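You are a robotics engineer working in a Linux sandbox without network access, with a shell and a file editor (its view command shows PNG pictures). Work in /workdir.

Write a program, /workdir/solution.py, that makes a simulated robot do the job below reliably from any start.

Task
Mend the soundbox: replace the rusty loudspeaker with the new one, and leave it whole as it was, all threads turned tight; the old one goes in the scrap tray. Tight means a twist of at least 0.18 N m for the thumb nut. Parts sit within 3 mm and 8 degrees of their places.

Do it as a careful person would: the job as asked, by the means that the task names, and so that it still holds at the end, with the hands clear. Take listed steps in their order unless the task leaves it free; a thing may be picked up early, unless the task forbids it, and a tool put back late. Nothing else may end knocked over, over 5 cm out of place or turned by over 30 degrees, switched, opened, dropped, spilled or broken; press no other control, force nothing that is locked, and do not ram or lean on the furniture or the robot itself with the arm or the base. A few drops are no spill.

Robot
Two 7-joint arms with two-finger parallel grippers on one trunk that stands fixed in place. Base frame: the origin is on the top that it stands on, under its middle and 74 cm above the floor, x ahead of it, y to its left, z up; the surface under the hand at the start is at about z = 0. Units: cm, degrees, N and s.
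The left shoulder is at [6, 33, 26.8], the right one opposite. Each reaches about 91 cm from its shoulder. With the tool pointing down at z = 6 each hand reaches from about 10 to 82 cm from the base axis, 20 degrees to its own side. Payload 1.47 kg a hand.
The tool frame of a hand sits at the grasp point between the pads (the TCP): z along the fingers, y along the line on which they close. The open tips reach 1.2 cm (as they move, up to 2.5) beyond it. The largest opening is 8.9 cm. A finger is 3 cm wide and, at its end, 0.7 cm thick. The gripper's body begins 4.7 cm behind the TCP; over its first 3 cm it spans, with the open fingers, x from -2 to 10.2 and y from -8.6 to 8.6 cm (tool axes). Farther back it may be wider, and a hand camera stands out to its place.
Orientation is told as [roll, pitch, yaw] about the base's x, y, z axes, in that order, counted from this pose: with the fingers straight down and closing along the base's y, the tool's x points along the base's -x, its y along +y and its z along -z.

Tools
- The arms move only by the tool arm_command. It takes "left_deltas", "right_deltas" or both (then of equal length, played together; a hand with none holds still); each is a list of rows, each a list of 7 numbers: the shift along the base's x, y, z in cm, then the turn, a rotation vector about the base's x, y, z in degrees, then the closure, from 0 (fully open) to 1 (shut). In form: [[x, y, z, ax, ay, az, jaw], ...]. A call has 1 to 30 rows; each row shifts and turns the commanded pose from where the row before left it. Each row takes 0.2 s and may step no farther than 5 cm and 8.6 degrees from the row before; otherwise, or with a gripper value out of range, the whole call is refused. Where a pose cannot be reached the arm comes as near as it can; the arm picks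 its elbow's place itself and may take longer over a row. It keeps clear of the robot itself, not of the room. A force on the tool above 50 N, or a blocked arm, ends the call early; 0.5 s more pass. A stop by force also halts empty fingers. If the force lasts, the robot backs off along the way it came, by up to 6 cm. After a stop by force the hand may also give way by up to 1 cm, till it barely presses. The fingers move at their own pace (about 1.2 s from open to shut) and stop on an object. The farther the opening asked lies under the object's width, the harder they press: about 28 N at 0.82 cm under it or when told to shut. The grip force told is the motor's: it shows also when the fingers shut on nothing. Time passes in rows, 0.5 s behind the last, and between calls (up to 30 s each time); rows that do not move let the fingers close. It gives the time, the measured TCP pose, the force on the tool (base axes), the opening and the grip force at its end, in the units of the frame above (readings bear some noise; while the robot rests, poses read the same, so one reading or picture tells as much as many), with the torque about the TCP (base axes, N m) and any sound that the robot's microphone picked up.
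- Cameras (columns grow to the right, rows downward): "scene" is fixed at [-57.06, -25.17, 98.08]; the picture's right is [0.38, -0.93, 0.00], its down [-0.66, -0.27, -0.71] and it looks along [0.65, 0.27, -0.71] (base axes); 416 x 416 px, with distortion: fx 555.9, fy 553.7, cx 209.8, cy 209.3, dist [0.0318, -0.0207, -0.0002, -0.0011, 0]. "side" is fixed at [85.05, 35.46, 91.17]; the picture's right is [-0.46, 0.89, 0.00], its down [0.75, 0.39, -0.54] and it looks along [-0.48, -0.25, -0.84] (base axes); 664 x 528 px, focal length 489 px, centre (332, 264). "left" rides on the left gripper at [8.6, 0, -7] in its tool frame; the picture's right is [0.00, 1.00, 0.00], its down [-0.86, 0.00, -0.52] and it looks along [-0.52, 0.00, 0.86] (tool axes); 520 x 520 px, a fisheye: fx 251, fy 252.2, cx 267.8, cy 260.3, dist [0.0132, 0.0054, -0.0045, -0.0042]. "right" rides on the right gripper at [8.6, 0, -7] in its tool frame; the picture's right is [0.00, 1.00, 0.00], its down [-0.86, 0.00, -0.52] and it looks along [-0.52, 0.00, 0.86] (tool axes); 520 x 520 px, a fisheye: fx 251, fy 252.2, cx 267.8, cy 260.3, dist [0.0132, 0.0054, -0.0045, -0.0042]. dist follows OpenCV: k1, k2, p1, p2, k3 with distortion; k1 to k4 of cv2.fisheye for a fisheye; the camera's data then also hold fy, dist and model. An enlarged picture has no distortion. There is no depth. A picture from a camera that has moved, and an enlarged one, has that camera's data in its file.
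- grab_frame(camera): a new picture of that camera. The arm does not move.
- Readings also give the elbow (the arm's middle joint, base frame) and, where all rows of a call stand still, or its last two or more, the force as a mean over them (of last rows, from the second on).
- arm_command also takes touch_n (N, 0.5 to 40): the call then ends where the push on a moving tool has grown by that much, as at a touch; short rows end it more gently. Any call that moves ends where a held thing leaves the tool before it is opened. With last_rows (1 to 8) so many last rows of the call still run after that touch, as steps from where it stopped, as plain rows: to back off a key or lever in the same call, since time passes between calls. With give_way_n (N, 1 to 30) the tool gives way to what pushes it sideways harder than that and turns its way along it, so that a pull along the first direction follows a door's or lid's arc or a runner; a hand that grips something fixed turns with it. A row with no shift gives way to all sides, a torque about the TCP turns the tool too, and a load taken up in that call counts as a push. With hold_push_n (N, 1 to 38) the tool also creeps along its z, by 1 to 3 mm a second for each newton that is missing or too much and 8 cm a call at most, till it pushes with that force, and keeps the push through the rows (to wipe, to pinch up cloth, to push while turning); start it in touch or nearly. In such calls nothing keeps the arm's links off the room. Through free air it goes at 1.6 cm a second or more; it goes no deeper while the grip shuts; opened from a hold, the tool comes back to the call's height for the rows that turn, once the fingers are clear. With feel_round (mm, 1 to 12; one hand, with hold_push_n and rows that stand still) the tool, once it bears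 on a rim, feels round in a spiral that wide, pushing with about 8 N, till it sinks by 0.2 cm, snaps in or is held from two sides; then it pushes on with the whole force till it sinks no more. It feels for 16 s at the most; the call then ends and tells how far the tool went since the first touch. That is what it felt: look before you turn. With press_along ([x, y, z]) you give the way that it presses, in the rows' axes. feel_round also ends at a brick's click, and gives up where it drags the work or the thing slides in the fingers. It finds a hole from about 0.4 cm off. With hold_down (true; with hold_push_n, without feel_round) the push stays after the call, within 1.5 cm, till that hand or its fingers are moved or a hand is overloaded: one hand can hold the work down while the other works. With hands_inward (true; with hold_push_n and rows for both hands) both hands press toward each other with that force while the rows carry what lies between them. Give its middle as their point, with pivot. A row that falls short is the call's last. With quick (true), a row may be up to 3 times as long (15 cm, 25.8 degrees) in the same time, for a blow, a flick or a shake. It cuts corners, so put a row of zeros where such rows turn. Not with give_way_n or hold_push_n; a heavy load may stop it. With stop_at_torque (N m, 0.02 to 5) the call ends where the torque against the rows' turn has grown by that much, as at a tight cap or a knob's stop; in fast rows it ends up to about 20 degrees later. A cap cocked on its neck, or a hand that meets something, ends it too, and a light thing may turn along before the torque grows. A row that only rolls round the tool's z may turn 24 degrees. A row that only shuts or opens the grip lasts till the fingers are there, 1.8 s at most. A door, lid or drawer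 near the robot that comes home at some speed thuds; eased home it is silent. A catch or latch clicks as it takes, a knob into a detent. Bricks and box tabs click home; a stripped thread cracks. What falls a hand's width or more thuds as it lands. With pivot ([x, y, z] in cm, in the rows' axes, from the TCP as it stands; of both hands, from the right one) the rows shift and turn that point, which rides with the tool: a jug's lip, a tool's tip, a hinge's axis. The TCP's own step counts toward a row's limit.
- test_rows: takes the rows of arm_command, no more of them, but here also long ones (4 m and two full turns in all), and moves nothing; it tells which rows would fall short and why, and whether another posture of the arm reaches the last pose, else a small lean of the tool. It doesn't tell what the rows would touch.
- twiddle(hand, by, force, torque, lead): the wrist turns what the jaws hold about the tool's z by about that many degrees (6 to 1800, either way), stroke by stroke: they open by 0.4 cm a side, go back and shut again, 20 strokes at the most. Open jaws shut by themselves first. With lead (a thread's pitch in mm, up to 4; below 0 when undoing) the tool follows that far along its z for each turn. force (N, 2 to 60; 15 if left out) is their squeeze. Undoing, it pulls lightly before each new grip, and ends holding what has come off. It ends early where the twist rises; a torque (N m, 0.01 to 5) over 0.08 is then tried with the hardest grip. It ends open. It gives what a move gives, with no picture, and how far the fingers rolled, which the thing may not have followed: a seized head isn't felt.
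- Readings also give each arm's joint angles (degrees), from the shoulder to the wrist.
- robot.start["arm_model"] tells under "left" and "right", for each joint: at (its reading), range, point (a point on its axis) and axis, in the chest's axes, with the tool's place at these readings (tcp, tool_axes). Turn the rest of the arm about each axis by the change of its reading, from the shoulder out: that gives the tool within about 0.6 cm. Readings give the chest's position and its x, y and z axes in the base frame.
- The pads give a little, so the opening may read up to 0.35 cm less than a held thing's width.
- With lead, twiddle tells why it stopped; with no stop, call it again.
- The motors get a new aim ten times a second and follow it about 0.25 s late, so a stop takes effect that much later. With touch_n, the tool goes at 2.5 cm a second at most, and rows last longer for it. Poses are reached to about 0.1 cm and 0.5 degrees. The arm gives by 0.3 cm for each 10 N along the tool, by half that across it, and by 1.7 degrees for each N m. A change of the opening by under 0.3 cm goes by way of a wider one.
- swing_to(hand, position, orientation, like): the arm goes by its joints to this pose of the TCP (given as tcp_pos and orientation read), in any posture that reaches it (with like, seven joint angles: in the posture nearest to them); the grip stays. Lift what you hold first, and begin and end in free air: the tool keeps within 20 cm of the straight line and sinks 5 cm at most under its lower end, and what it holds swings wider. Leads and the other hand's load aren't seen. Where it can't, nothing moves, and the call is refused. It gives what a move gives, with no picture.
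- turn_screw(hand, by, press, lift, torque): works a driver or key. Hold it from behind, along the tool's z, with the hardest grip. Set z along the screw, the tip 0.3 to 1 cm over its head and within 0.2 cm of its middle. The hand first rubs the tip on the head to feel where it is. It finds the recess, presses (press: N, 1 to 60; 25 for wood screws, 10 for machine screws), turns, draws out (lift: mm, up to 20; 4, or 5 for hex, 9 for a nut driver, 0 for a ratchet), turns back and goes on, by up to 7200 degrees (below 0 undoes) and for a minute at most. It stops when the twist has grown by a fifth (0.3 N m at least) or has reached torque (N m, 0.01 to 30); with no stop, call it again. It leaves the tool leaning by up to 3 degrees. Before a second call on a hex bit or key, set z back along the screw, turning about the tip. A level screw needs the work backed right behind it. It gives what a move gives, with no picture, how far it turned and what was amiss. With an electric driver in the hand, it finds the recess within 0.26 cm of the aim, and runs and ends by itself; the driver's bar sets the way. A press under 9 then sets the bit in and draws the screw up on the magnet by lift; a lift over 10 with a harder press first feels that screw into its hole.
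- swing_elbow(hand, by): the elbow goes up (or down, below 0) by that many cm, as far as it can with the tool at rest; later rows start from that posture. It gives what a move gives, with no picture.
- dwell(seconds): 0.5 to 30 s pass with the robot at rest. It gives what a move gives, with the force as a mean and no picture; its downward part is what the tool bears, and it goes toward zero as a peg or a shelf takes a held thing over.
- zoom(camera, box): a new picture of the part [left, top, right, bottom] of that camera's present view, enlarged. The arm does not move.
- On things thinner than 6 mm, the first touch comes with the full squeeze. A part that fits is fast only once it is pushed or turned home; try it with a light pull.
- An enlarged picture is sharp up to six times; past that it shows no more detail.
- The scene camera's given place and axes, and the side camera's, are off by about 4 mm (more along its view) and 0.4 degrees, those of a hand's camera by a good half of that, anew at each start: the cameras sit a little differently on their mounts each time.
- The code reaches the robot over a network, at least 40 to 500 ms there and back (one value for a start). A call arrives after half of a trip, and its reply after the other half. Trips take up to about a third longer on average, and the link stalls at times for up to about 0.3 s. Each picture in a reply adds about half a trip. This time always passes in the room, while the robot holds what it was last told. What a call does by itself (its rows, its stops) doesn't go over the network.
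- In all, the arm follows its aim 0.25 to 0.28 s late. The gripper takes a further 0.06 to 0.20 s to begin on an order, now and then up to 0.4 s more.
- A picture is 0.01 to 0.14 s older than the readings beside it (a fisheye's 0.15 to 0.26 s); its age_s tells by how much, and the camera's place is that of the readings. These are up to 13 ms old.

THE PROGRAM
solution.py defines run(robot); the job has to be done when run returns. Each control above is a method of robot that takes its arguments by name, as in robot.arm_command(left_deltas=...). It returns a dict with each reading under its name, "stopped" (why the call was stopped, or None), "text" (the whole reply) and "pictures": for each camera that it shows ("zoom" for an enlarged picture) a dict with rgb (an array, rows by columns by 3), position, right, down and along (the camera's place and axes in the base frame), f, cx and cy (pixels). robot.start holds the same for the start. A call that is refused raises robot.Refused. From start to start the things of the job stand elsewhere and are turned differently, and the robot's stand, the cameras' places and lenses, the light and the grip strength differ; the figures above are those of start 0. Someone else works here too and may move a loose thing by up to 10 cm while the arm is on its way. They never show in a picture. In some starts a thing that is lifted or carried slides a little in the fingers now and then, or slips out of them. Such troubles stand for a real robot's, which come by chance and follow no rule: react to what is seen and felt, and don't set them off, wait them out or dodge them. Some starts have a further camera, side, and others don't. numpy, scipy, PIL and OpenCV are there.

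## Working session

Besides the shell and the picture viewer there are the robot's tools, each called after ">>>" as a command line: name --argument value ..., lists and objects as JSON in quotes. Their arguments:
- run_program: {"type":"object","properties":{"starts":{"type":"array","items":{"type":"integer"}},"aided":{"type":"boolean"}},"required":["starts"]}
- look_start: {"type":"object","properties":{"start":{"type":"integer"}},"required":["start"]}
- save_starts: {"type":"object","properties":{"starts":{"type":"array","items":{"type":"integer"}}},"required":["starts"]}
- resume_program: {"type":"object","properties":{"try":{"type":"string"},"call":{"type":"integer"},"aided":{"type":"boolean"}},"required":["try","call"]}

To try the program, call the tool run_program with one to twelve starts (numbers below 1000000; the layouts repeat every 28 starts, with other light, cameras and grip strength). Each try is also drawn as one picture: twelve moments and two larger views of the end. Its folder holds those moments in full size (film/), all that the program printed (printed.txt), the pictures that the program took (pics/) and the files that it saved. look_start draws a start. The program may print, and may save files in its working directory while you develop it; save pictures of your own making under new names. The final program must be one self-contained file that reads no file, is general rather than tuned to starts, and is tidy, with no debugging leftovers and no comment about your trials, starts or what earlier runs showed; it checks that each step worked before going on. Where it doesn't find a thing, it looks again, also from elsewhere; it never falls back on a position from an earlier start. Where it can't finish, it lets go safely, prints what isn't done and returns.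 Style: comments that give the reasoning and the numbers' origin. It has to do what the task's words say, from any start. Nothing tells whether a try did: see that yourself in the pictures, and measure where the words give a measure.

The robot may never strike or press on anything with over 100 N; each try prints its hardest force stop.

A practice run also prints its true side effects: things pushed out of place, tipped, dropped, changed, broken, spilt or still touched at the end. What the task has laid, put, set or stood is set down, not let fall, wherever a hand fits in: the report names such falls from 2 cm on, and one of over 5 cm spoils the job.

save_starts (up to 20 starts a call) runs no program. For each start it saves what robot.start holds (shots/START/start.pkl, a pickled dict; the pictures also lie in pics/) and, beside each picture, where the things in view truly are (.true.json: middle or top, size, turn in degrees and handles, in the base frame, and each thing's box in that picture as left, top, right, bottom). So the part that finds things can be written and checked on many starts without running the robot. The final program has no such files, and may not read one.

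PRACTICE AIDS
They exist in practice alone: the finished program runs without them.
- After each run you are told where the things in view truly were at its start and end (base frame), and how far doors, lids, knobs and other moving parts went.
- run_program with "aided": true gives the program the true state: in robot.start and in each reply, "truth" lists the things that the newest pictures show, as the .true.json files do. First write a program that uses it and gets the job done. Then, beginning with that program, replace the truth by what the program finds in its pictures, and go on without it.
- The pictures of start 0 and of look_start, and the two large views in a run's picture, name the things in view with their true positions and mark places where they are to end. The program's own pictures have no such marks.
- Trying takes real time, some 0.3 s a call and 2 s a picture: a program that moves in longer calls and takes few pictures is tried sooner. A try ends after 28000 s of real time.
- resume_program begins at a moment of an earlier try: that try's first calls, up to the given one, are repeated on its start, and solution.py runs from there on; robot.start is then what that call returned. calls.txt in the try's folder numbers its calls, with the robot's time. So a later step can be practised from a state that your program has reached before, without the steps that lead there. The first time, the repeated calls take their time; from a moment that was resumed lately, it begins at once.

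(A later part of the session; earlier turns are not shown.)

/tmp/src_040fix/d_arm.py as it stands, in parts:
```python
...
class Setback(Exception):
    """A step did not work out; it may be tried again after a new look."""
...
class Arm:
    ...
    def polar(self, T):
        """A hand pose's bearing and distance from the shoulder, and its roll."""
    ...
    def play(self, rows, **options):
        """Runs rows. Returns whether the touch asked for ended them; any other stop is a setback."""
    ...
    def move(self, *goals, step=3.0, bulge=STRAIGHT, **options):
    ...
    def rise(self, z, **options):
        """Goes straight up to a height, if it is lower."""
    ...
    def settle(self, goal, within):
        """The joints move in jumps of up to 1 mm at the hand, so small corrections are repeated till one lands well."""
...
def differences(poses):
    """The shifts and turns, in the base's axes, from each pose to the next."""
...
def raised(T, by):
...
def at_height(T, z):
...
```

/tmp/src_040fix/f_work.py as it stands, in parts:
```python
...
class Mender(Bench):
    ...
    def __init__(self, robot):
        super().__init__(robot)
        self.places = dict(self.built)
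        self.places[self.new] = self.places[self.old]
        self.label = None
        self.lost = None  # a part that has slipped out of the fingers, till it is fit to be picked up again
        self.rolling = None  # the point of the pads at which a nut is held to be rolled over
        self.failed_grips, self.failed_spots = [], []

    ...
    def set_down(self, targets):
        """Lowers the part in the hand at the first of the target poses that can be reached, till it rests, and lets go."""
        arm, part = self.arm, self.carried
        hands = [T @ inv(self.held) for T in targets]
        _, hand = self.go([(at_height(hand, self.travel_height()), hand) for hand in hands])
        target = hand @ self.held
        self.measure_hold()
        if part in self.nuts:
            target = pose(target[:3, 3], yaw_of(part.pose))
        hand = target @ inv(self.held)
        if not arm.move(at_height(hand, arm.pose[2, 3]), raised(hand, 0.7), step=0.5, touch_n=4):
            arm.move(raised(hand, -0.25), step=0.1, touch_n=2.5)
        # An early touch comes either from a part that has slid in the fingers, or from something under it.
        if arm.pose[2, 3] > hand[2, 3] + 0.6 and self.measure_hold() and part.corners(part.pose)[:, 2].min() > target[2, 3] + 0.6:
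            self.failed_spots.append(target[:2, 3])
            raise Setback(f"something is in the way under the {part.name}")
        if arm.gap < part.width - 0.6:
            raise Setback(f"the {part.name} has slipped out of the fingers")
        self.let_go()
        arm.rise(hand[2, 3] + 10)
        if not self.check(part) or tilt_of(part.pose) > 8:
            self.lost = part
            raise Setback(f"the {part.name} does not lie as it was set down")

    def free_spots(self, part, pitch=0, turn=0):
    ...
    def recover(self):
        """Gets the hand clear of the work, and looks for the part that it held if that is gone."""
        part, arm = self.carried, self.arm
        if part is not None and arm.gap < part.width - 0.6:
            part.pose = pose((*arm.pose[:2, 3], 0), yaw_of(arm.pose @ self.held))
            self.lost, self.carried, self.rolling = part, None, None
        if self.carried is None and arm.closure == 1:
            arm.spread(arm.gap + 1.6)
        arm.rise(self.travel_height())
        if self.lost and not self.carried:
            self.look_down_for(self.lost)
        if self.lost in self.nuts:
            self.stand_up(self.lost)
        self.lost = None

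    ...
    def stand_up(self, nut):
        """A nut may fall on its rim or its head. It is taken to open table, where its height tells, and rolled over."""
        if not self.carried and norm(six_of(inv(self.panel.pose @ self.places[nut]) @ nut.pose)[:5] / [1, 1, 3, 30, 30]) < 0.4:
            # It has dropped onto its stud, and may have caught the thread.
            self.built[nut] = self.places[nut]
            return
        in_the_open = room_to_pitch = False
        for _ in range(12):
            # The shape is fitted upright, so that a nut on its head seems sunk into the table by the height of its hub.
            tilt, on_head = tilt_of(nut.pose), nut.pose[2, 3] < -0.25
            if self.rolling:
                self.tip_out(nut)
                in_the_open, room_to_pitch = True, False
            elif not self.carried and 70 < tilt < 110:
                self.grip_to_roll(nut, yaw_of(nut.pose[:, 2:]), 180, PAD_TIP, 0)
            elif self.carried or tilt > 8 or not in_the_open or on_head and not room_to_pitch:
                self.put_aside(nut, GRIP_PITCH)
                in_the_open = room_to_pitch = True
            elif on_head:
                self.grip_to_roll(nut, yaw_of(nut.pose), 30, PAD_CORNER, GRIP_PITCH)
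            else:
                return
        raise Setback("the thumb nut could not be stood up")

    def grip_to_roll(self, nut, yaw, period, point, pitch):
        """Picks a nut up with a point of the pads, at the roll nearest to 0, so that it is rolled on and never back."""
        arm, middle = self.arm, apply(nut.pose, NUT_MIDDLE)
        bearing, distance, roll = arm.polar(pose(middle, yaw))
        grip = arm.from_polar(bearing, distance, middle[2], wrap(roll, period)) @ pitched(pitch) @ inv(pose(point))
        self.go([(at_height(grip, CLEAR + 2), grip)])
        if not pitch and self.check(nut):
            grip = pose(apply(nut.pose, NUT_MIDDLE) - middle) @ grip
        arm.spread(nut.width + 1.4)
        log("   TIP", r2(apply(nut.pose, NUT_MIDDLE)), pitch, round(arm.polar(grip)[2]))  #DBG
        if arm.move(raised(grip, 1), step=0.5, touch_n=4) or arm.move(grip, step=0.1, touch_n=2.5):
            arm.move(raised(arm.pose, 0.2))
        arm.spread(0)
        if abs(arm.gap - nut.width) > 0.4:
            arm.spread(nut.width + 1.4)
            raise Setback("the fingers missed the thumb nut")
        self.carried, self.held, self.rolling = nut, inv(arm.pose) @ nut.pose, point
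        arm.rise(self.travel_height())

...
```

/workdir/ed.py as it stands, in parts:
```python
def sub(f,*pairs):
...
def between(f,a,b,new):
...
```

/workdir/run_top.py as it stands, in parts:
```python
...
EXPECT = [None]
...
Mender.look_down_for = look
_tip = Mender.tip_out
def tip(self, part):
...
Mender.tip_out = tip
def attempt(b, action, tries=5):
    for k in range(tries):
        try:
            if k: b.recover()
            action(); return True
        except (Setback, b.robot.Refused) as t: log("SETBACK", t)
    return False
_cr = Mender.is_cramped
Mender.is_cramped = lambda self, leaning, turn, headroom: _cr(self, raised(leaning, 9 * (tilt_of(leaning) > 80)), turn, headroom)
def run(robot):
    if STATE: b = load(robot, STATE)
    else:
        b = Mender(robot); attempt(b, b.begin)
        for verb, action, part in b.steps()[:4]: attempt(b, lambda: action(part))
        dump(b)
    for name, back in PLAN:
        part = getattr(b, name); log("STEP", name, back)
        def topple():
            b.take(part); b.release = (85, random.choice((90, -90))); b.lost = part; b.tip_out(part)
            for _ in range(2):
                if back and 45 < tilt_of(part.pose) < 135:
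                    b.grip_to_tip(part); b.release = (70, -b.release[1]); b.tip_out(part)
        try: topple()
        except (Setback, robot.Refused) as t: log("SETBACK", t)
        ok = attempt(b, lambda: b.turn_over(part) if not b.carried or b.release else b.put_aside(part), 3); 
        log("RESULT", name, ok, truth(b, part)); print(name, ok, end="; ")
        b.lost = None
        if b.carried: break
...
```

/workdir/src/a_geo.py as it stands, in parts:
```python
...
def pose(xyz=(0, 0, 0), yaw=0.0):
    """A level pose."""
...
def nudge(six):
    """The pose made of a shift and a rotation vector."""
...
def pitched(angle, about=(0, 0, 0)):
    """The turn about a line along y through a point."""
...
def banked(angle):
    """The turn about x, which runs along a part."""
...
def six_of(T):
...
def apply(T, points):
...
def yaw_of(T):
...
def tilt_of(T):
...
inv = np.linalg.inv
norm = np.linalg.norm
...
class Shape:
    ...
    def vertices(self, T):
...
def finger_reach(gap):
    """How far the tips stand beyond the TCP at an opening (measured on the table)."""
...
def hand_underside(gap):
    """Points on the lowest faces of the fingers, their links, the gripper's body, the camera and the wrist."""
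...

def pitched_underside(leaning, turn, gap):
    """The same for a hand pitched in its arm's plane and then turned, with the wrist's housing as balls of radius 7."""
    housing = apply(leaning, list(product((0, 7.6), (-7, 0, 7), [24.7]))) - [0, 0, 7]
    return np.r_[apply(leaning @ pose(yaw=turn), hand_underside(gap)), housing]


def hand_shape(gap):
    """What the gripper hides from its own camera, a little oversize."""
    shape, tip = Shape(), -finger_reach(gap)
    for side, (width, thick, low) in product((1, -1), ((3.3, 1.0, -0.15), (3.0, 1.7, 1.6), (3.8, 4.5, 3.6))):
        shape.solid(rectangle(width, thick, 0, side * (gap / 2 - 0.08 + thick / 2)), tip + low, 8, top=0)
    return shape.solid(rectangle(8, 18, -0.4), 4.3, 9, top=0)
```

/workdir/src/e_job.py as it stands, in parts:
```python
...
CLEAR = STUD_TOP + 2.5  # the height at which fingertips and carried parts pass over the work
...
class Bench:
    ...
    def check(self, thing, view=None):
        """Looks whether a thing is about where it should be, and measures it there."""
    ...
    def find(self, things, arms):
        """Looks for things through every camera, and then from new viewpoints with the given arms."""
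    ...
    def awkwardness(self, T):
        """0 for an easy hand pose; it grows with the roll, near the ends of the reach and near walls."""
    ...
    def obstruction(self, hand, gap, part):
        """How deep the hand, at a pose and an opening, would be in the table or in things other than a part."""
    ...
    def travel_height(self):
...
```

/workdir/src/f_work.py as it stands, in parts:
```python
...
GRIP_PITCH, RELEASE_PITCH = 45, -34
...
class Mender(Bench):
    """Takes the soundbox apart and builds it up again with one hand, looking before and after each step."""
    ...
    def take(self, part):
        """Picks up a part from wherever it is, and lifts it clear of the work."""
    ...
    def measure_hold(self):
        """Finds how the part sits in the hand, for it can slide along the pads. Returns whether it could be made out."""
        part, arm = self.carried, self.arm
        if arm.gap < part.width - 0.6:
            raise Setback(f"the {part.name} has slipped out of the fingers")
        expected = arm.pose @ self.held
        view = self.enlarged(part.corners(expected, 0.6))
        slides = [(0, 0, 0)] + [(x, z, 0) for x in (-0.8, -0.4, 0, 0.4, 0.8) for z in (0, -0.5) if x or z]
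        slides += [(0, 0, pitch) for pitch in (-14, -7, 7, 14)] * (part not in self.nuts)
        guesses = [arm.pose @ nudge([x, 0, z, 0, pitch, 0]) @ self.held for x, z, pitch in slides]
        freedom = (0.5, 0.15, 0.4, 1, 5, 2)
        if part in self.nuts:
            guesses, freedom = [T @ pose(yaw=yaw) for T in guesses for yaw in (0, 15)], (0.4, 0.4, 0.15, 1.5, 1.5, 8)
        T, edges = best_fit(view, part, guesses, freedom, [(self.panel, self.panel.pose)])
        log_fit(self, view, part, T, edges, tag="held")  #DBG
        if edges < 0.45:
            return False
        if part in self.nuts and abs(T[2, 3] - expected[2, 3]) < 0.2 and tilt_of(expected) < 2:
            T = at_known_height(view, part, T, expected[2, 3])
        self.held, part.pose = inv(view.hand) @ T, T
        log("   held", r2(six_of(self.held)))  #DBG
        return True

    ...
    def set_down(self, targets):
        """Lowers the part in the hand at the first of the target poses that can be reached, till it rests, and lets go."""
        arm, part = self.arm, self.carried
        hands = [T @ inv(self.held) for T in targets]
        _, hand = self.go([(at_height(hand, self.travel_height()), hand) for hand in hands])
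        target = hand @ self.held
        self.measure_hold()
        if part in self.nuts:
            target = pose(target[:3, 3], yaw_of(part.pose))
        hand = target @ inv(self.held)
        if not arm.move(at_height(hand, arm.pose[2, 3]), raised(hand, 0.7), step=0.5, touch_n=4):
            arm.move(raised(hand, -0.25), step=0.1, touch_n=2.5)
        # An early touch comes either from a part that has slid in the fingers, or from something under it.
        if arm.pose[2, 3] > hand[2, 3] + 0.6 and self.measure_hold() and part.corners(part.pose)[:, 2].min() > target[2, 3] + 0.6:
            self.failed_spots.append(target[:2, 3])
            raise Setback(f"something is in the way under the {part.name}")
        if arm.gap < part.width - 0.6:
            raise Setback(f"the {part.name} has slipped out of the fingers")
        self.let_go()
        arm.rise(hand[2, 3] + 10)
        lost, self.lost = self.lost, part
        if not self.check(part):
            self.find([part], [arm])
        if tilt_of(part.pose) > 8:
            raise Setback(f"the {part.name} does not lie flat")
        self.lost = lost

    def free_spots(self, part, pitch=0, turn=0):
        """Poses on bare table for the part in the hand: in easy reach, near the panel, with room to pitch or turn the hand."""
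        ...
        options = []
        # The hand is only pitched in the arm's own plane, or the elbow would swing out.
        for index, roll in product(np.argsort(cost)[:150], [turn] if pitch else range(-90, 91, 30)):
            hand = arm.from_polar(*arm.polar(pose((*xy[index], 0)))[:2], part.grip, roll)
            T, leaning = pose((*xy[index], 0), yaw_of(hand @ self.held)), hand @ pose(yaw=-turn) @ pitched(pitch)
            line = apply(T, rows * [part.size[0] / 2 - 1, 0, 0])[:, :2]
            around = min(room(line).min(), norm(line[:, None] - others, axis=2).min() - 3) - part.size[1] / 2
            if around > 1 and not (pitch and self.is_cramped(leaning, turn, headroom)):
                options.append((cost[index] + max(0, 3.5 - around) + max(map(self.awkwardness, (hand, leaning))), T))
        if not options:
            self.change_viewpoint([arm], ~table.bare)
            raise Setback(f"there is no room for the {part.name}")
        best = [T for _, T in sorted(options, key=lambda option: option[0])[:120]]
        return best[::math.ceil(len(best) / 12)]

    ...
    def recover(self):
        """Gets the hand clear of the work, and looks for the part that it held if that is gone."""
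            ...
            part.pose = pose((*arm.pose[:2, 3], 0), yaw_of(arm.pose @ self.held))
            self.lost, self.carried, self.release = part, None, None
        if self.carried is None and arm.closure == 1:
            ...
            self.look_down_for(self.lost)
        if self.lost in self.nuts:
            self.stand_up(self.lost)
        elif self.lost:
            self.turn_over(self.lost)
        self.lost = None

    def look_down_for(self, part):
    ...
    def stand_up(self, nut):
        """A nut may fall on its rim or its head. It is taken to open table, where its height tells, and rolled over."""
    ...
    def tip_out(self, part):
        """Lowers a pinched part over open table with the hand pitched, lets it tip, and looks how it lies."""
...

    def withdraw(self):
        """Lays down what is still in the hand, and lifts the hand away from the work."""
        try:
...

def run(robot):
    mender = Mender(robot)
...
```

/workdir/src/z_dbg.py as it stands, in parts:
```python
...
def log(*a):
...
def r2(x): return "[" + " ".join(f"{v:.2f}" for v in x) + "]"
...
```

```bash
cd /workdir; awk '/^STEP strap/{p=1} p' runs/044_start0/log.txt | sed 's/row [0-9, ]*(/(/' | awk '/cannot/{c++; if(c%40!=1) next} {print}' | cut -c1-200 | sed -n '9,30p'
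```

```text
883 l arm 2  [55.34 24.13 3.07] [0.1, 18.1, 169.8] F [0.4, -0.2, 0.7] gap 3.64 e 11 j 56 -121  
885 l arm 1  [55.34 24.13 3.07] [0.1, 18.1, 169.8] F [0.2, -0.3, -0.1] gap 1.83 e 11 j 56 -121  
891 l arm 6 {'touch_n': 10} [55.42 24.13 16.62] [0.1, 18.1, 169.8] F [-0.3, 0.7, -1.2] gap 1.83 e 12 j 73 -137  
   fit 8 held clamp strap [56.16 24.04 13.58] yaw 169.2 tilt 3.6 edges 0.86 col 0.00
   held [0.24 -0.04 -3.12 -0.10 -21.71 -0.60]
894 l arm 1  [55.39 24.12 17.16] [0.1, 18.1, 169.8] F [0.3, 0.0, -0.5] gap 1.83 e 12 j 73 -137  
903 r arm 8  [37.91 -21.43 48.01] [-0.1, 0.1, 150.0] F [0.6, -0.3, -0.8] gap 8.9 e 0 j 0 50  
   cannot left [66.00 56.00 12.42] -90 left hand would fall short: (row 5: joint 6 at its end (1 is at the shoulder); short by 0.9 cm and 2.0 degrees; another posture of the arm reaches the
   cannot left [70.00 50.00 12.42] -90 left hand would fall short: (row 3: joint 7 at its end (1 is at the shoulder); short by 0.7 cm and 5.0 degrees; another posture of the arm reach
   cannot left [54.00 72.00 12.42] -90 left hand would fall short: (row 7: joint 6, 7 at its end (1 is at the shoulder); short by 1.0 cm and 1.0 degrees; another posture of the arm reaches the last po
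   cannot left [60.00 58.00 12.42] -90 left hand would fall short: (row 8: joint 6, 7 at its end (1 is at the shoulder); short by 1.0 cm and 6.0 degrees; another posture of the arm reaches the last po
   cannot left [64.00 66.00 12.42] -90 left hand would fall short: (row 3: joint 6, 7 at its end (1 is at the shoulder); short by 0.5 cm and 3.0 degrees; another posture of the arm re
963 l arm 9  [55.32 24.12 38.99] [0.1, 18.0, 169.8] F [0.4, -0.7, 0.3] gap 1.83 e 7 j 80 -154  
SETBACK it found no way there; nothing moved
   cannot left [70.00 48.00 12.42] -90 left hand would fall short: (row 2: joint 6, 7 at its end (1 is at the shoulder); short by 2.6 cm and 6.0 degrees; another posture of the arm reaches the last po
972 r arm 2  [37.89 -21.33 48.00] [-0.1, 0.1, 150.0] F [0.1, 0.4, 0.5] gap 8.9 e 0 j 0 50  
   cannot left [64.00 62.00 12.42] -90 left hand would fall short: (row 2: joint 6 at its end (1 is at the shoulder); short by 3.2 cm and 13.0 degrees; another posture 
   cannot left [70.00 48.00 12.42] -90 left hand would fall short: (row 2: joint 6, 7 at its end (1 is at the shoulder); short by 1.9 cm and 13.0 degrees; another posture o
   cannot left [52.00 18.00 12.42] -90 left hand would fall short: (row 3: joint 6, 7 at its end (1 is at the shoulder); short by 1.3 cm and 13.0 degrees; another posture of the arm reaches the l
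   cannot left [56.00 72.00 12.42] -90 left hand would fall short: (row 3: joint 6 at its end (1 is at the shoulder); short by 2.7 cm and 9.0 degrees; another posture of t
   cannot left [56.00 74.00 12.42] -90 left hand would fall short: (row 2: joint 6, 7 at its end (1 is at the shoulder); short by 1.8 cm and 9.0 degrees; another postur
SETBACK it found no way there; nothing moved
```

```bash
cd /workdir; cp -r src /tmp/src_044; cp /tmp/src_040fix/f_work.py src/f_work.py; cat > /tmp/e7.py <<'E'
from ed import *
between('a', 'def pitched_underside', 'def hand_shape', '')
sub('f', '''        self.lost = None  # a part that has slipped out of the fingers, till it is fit to be picked up again
        self.rolling = None  # the point of the pads at which a nut is held to be rolled over
''', '''        self.release = None  # the hand's pitch at which to let go of a part that was picked up as it had fallen
''',
'''        if not self.check(part) or tilt_of(part.pose) > 8:
            self.lost = part
            raise Setback(f"the {part.name} does not lie as it was set down")
''', '''        lost, self.lost = self.lost, part
        if not self.check(part):
            self.find([part], [arm])
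        if tilt_of(part.pose) > 8:
            raise Setback(f"the {part.name} does not lie flat")
        self.lost = lost
''',
'''max(0, 3.5 - around)''', '''max(0, (6.5 if self.release == 0 else 3.5) - around)''',
'''arm.gap < part.width - 0.6:
            part.pose''', '''arm.gap < (part.width - 0.6 if self.release is None else 0.6):
            part.pose''',
'''self.lost, self.carried, self.rolling = part, None, None''', '''self.lost, self.carried, self.release = part, None, None''',
'''            if self.rolling:
                self.tip_out(nut)''', '''            if self.release is not None:
                self.lay_out(nut)''',
'''            if self.rolling:
                self.tip_out(self.carried)''', '''            if self.release is not None:
                self.lay_out(self.carried)''',
'''        if self.lost in self.nuts:
            self.stand_up(self.lost)
''', '''        if self.lost in self.nuts:
            self.stand_up(self.lost)
        elif self.lost:
            self.turn_over(self.lost)
''')
between('f', '''        arm.spread(nut.width + 1.4)
        log("   TIP"''', '''    def withdraw(self)''', '''        self.pinch(nut, grip, nut.width, RELEASE_PITCH)

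    def turn_over(self, part):
        """A long part that has fallen on its side or back is taken to open table and tipped, a quarter turn at a time."""
        for _ in range(5):
            if self.release is None:
                if tilt_of(part.pose) < 45:
                    return
                self.grip_toppled(part)
            self.lay_out(part)
            if tilt_of(part.pose) > 45:
                self.pull_over(part)
        raise Setback(f"the {part.name} could not be turned over")

    def grip_toppled(self, part):
        """Takes a toppled part across its upper 2 cm, which leaves out the cover's handle."""
        square = banked(90 * round(bank_of(part.pose) / 90))
        y, z = part.vertices(square)[:, 1:].T
        tips = max(z.max() - 2, z.min() + 0.3)
        y = y[z > tips]
        middle = part.pose @ inv(square) @ pose((0, (y.min() + y.max()) / 2, tips + finger_reach(np.ptp(y))))
        grips = [middle @ pose(yaw=turn) @ pitched(lean, (0, 0, -1.8)) for lean in (0, 18, -18) for turn in (0, 180)]
        grips.sort(key=lambda T: self.awkwardness(T) + tilt_of(T) / 8 + 8 * self.obstruction(T, np.ptp(y) + 1.4, part))
        _, grip = self.go([(at_height(grip, max(grip[2, 3] + 4, CLEAR + 2)), grip) for grip in grips])
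        self.pinch(part, grip, np.ptp(y), 0)

    def pull_over(self, part):
        """Tips a part as one does a book: the fingertips press on its top, 0.4 from the edge, and draw that edge over."""
        arm, bank, options = self.arm, bank_of(part.pose), []
        for turn in (0, 180) if abs(bank) > 170 else [180 * (bank < 0)]:
            # In these axes the part is to fall toward +y, about the line on which it stands.
            level = pose([*part.pose[:2, 3], 0], yaw_of(part.pose) + turn)
            y, z = (part.vertices(inv(level) @ part.pose) - part.vertices(part.pose).min(0) * [0, 0, 1])[:, 1:].T
            foot, edge = pose((0, y[z < 0.25].max(), 0)), (y + z / 2).argmax()
            tips = pose((0, y[edge] - 0.4, z[edge]))
            arc = [(foot @ banked(-angle) @ inv(foot) @ tips)[:3, 3] for angle in range(0, 91, 10)]
            arc = [point for point in arc if point[2] > 0.3]
            arc.append(arc[-1] + [0, 1.5, 0])
            for yaw in (90, -90):
                hands = [level @ pose(point + [0, 1.5, finger_reach(5)], yaw) for point in arc]
                options.append([at_height(hands[0], CLEAR + 2), *hands])
        options.sort(key=lambda hands: self.awkwardness(hands[1]) + 8 * self.obstruction(hands[-1], 5, part))
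        _, *arc = self.go(options)
        arm.spread(5)
        log("   PUSH", round(bank), r2(arc[0][:3, 3]), r2(arc[-1][:3, 3]))  #DBG
        if not arm.move(raised(arc[0], 0.6), step=0.5, touch_n=4):
            arm.settle(raised(arc[0], 0.6), 0.07)
            arm.move(raised(arc[0], -0.4), step=0.08, touch_n=2.5)
            arm.play(differences([T for pair in zip(arc, arc[1:]) for T in np.linspace(*pair, 3, endpoint=False)] + arc[-1:]), hold_push_n=4)
        self.look_down_for(part)

    def pinch(self, part, grip, width, release):
        """Comes straight down to a grip on a fallen part, and lifts it."""
        arm = self.arm
        arm.spread(width + 1.4)
        log("   TIP", r2(six_of(grip)), round(width, 2), release, round(arm.polar(grip)[2]))  #DBG
        if arm.move(raised(grip, 1), step=0.5, touch_n=4) or arm.move(grip, step=0.1, touch_n=2.5):
            arm.move(raised(arm.pose, 0.2))
        arm.spread(0)
        if abs(arm.gap - width) > 0.4:
            arm.spread(width + 1.4)
            raise Setback(f"the fingers missed the {part.name}")
        self.carried, self.held, self.release = part, inv(arm.pose) @ part.pose, release
        arm.rise(self.travel_height())

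    def lay_out(self, part):
        """Lowers a pinched part over open table till it or a fingertip rests, lets go, and looks how it lies."""
        arm, options = self.arm, []
        for spot in self.free_spots(part, self.release):
            level = pose([*spot[:2, 3], self.travel_height()], yaw_of(spot) - yaw_of(self.held))
            hand = level @ pitched(self.release)
            lowest = np.r_[part.vertices(hand @ self.held), apply(hand, hand_underside(arm.gap))][:, 2].min()
            options.append((level, hand, raised(hand, -lowest)))
        _, leaning, hand = self.go(options)
        arm.move(leaning)
        if not arm.move(raised(hand, 1), step=0.5, touch_n=4):
            arm.move(raised(hand, -0.5), step=0.15, touch_n=2.5)
        part.pose, self.carried, self.release = pose([*(hand @ self.held)[:2, 3], 0], yaw_of(hand @ self.held)), None, None
        arm.spread(arm.gap + 1.4)
        self.look_down_for(part)

''')
E
PYTHONPATH=. python3 /tmp/e7.py; grep -n "rolling\|tip_out" src/*.py
python3 - <<'E'
s=open('/workdir/run_top.py').read()
a=s.index('_tip = Mender'); b=s.index('def attempt')
s=s[:a]+'''_push, _lay = Mender.pull_over, Mender.lay_out
def push(self, part):
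    _go, T = self.go, part.pose
    def go(options):
        r = _go(options); d = r[-1][:3, 3] - r[1][:3, 3]; d[2] = 0; ax = np.cross([0, 0, 1], d / norm(d))
        EXPECT[0] = nudge([0, 0, 0, *(ax * 70)]) @ T; self.go = _go; return r
    self.go = go
    try: _push(self, part)
    finally: self.go = _go
def lay(self, part):
    _spread = self.arm.spread; held = self.held
    def spread(gap): EXPECT[0] = self.arm.pose @ held; self.arm.spread = _spread; _spread(gap)
    self.arm.spread = spread
    try: _lay(self, part)
    finally: self.arm.spread = _spread
Mender.pull_over, Mender.lay_out = push, lay
_bank = bank_of
def away(b, part):
    global bank_of
    real = _bank(part.pose); calls = [-math.copysign(100, real if abs(real) > 45 else random.choice((1, -1)))]
    bank_of = lambda T: calls.pop() if calls else _bank(T)
    try: b.pull_over(part)
    finally: bank_of = _bank
'''+s[b:]
a=s.index('_cr = Mender'); b=s.index('def run(robot)'); s=s[:a]+s[b:]
a=s.index('        def topple'); b=s.index('        try: topple')
s=s[:a]+'''        def topple():
            b.take(part); b.release = 0; b.lost = part; b.lay_out(part)
            for _ in range(3):
                if tilt_of(part.pose) < (135 if back else 45): away(b, part)
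'''+s[b:]
s=s.replace('or b.release else','or b.release is not None else')
open('/workdir/run_top.py','w').write(s)
E
python3 build.py run_top.py
```

```text
1798 lines
```

>>> resume_program --try "041_start0" --call 251 --aided true

```text
start 0: the program ran to its end; ended at 1219 s after 215 calls; force stops 0; side effects: none; picture: runs/045_start0/film.png
truly, at the start (base frame, cm): speaker panel middle [38.3, 12.7, 4.5], turned -103.0 degrees; new loudspeaker middle [60.2, 37.6, 2.3], turned -136.0 degrees; rear cover middle [38.3, 12.7, 5.7], turned -103.0 degrees; thumb nut middle [39.6, 18.4, 8.0], turned -103.0 degrees; thumb nut middle [36.9, 6.9, 8.0], turned -103.0 degrees; pod scrap top [13.4, -10.3, 0.4], turned -161.0 degrees; leaflet middle [60.2, -2.1, 13.3], turned -132.0 degrees; spares board middle [53.3, 40.2, 0.8], turned -147.0 degrees; scrap tray middle [13.4, -10.3, 1.5], turned -161.0 degrees
truly, at the end (base frame, cm): speaker panel middle [38.1, 12.7, 4.5], turned -103.0 degrees; new loudspeaker middle [44.0, 66.1, 1.6], turned -139.0 degrees; clamp strap middle [50.5, 52.6, 0.6], turned 57.0 degrees; rear cover middle [28.5, 47.2, 2.9], turned 34.0 degrees; thumb nut middle [19.9, 12.0, 0.8], turned -169.0 degrees; thumb nut middle [34.0, 36.0, 0.8], turned -106.0 degrees; rusty loudspeaker middle [38.1, 12.7, 4.4], turned -103.0 degrees; pod scrap top [13.4, -10.3, 0.4], turned -161.0 degrees; spares board middle [53.3, 40.2, 0.8], turned -147.0 degrees
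cover True; strap True; new True;
```

```bash
cd /workdir; grep -E "^STEP|SETBACK|TRUTH|RESULT|TIP|toppled|PUSH|LET GO" runs/045_start0/log.txt | cut -c1-140
```

```text
STEP cover 1
   fit 4 toppled rear cover [27.89 47.98 -0.14] yaw 33.9 tilt 4.0 edges 0.60 col 0.00
TRUTH 5 rear cover [([28.1, 48.0, 2.9], 34.0, 0)] seen [28.05 48.05 2.92] -146 bank 0
   PUSH 100 [30.36 44.64 6.75] [33.93 39.35 2.67]
   fit 6 toppled rear cover [28.07 48.22 -0.00] yaw 33.9 tilt 0.4 edges 0.91 col 0.00
TRUTH 7 rear cover [([28.0, 48.1, 2.9], 34.0, 0)] seen [28.08 48.19 2.92] -146 bank 0
   PUSH -100 [25.74 51.46 6.75] [22.17 56.75 2.67]
   fit 8 toppled rear cover [28.30 47.47 -0.02] yaw 34.0 tilt 0.5 edges 0.96 col 0.00
TRUTH 9 rear cover [([28.3, 47.5, 2.9], 34.0, 0)] seen [28.28 47.50 2.92] -146 bank 0
   PUSH -100 [26.04 50.86 6.75] [22.47 56.15 2.67]
   fit 10 toppled rear cover [28.51 47.10 -0.01] yaw 34.2 tilt 0.5 edges 0.95 col 0.00
TRUTH 11 rear cover [([28.5, 47.2, 2.9], 34.0, 0)] seen [28.49 47.12 2.92] -146 bank 0
RESULT cover True [([28.5, 47.2, 2.9], 34.0, 0)]
STEP strap 1
   fit 15 toppled clamp strap [47.95 54.04 0.31] yaw 56.2 tilt 179.2 edges 0.94 col 0.00
TRUTH 15 clamp strap [([48.0, 54.1, 0.6], 56.0, 0)] seen [47.94 54.04 -0.24] 56 bank -179
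   PUSH 100 [49.65 52.99 3.37] [52.15 51.30 2.68]
   fit 16 toppled clamp strap [50.27 52.57 -0.01] yaw 55.6 tilt 2.0 edges 0.78 col 0.00
TRUTH 17 clamp strap [([50.3, 52.6, 0.6], 56.0, 0)] seen [50.30 52.60 0.55] -124 bank 0
   PUSH 100 [51.95 51.49 3.37] [54.45 49.80 2.68]
   fit 18 toppled clamp strap [52.51 51.10 -0.03] yaw 55.6 tilt 1.9 edges 0.78 col 0.00
TRUTH 19 clamp strap [([52.5, 51.1, 0.6], 56.0, 0)] seen [52.55 51.13 0.55] -124 bank 0
   PUSH -100 [50.85 52.21 3.37] [48.35 53.90 2.68]
   fit 20 toppled clamp strap [50.52 52.61 -0.02] yaw 56.2 tilt 1.7 edges 0.71 col 0.00
TRUTH 21 clamp strap [([50.5, 52.6, 0.6], 57.0, 0)] seen [50.55 52.64 0.55] -123 bank 0
RESULT strap True [([50.5, 52.6, 0.6], 57.0, 0)]
STEP new 1
   fit 25 toppled new loudspeaker [43.96 66.14 0.43] yaw 41.0 tilt 179.5 edges 0.97 col 0.00
TRUTH 25 new loudspeaker [([44.0, 66.1, 1.6], -139.0, 0)] seen [43.96 66.15 -1.12] 41 bank -180
   PUSH -100 [45.89 63.92 5.07] [49.45 59.84 3.39]
   fit 26 toppled new loudspeaker [44.02 66.14 0.10] yaw 41.0 tilt 0.1 edges 0.89 col 0.00
TRUTH 27 new loudspeaker [([44.0, 66.1, 1.6], -139.0, 0)] seen [43.98 66.18 1.55] 41 bank 0
   PUSH 100 [42.11 68.28 5.07] [38.55 72.36 3.39]
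   fit 28 toppled new loudspeaker [43.98 66.11 0.09] yaw 41.0 tilt 0.0 edges 0.95 col 0.00
TRUTH 29 new loudspeaker [([44.0, 66.1, 1.6], -139.0, 0)] seen [43.98 66.12 1.55] 41 bank 0
   PUSH 100 [42.11 68.28 5.07] [38.55 72.36 3.39]
   fit 30 toppled new loudspeaker [43.96 66.12 0.07] yaw 41.0 tilt 0.0 edges 0.95 col 0.00
TRUTH 31 new loudspeaker [([44.0, 66.1, 1.6], -139.0, 0)] seen [43.96 66.13 1.55] 41 bank 0
RESULT new True [([44.0, 66.1, 1.6], -139.0, 0)]
```

```bash
cd /workdir && ls && ls src /tmp/src_040fix && wc -l src/*.py /tmp/src_040fix/*.py
```

```text
alltruth.py
build.py
cal1.py
cal2.py
col1.py
dev.py
ed.py
explib.py
fd2.py
fd3.py
fitdims.py
fits.py
ls_truth.py
mont.py
nutdim.py
nutfit.py
ortho.py
pics
replay.py
run_begin.py
run_drop.py
run_drop2.py
run_nut.py
run_top.py
run_x.py
runs
rv.py
shots
solution.py
src
start0
summ.py
t_hub.py
t_pan.py
t_pan2.py
t_search.py
t_spots.py
t_tray.py
tile.py
twi.py
v
/tmp/src_040fix:
a_geo.py
b_view.py
c_things.py
d_arm.py
e_job.py
f_work.py
z_dbg.py

src:
a_geo.py
b_view.py
c_things.py
d_arm.py
e_job.py
f_work.py
z_dbg.py
   198 src/a_geo.py
   169 src/b_view.py
   182 src/c_things.py
   232 src/d_arm.py
   320 src/e_job.py
   570 src/f_work.py
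    33 src/z_dbg.py
   178 /tmp/src_040fix/a_geo.py
   169 /tmp/src_040fix/b_view.py
   172 /tmp/src_040fix/c_things.py
   232 /tmp/src_040fix/d_arm.py
   305 /tmp/src_040fix/e_job.py
   508 /tmp/src_040fix/f_work.py
    32 /tmp/src_040fix/z_dbg.py
  3300 total
```

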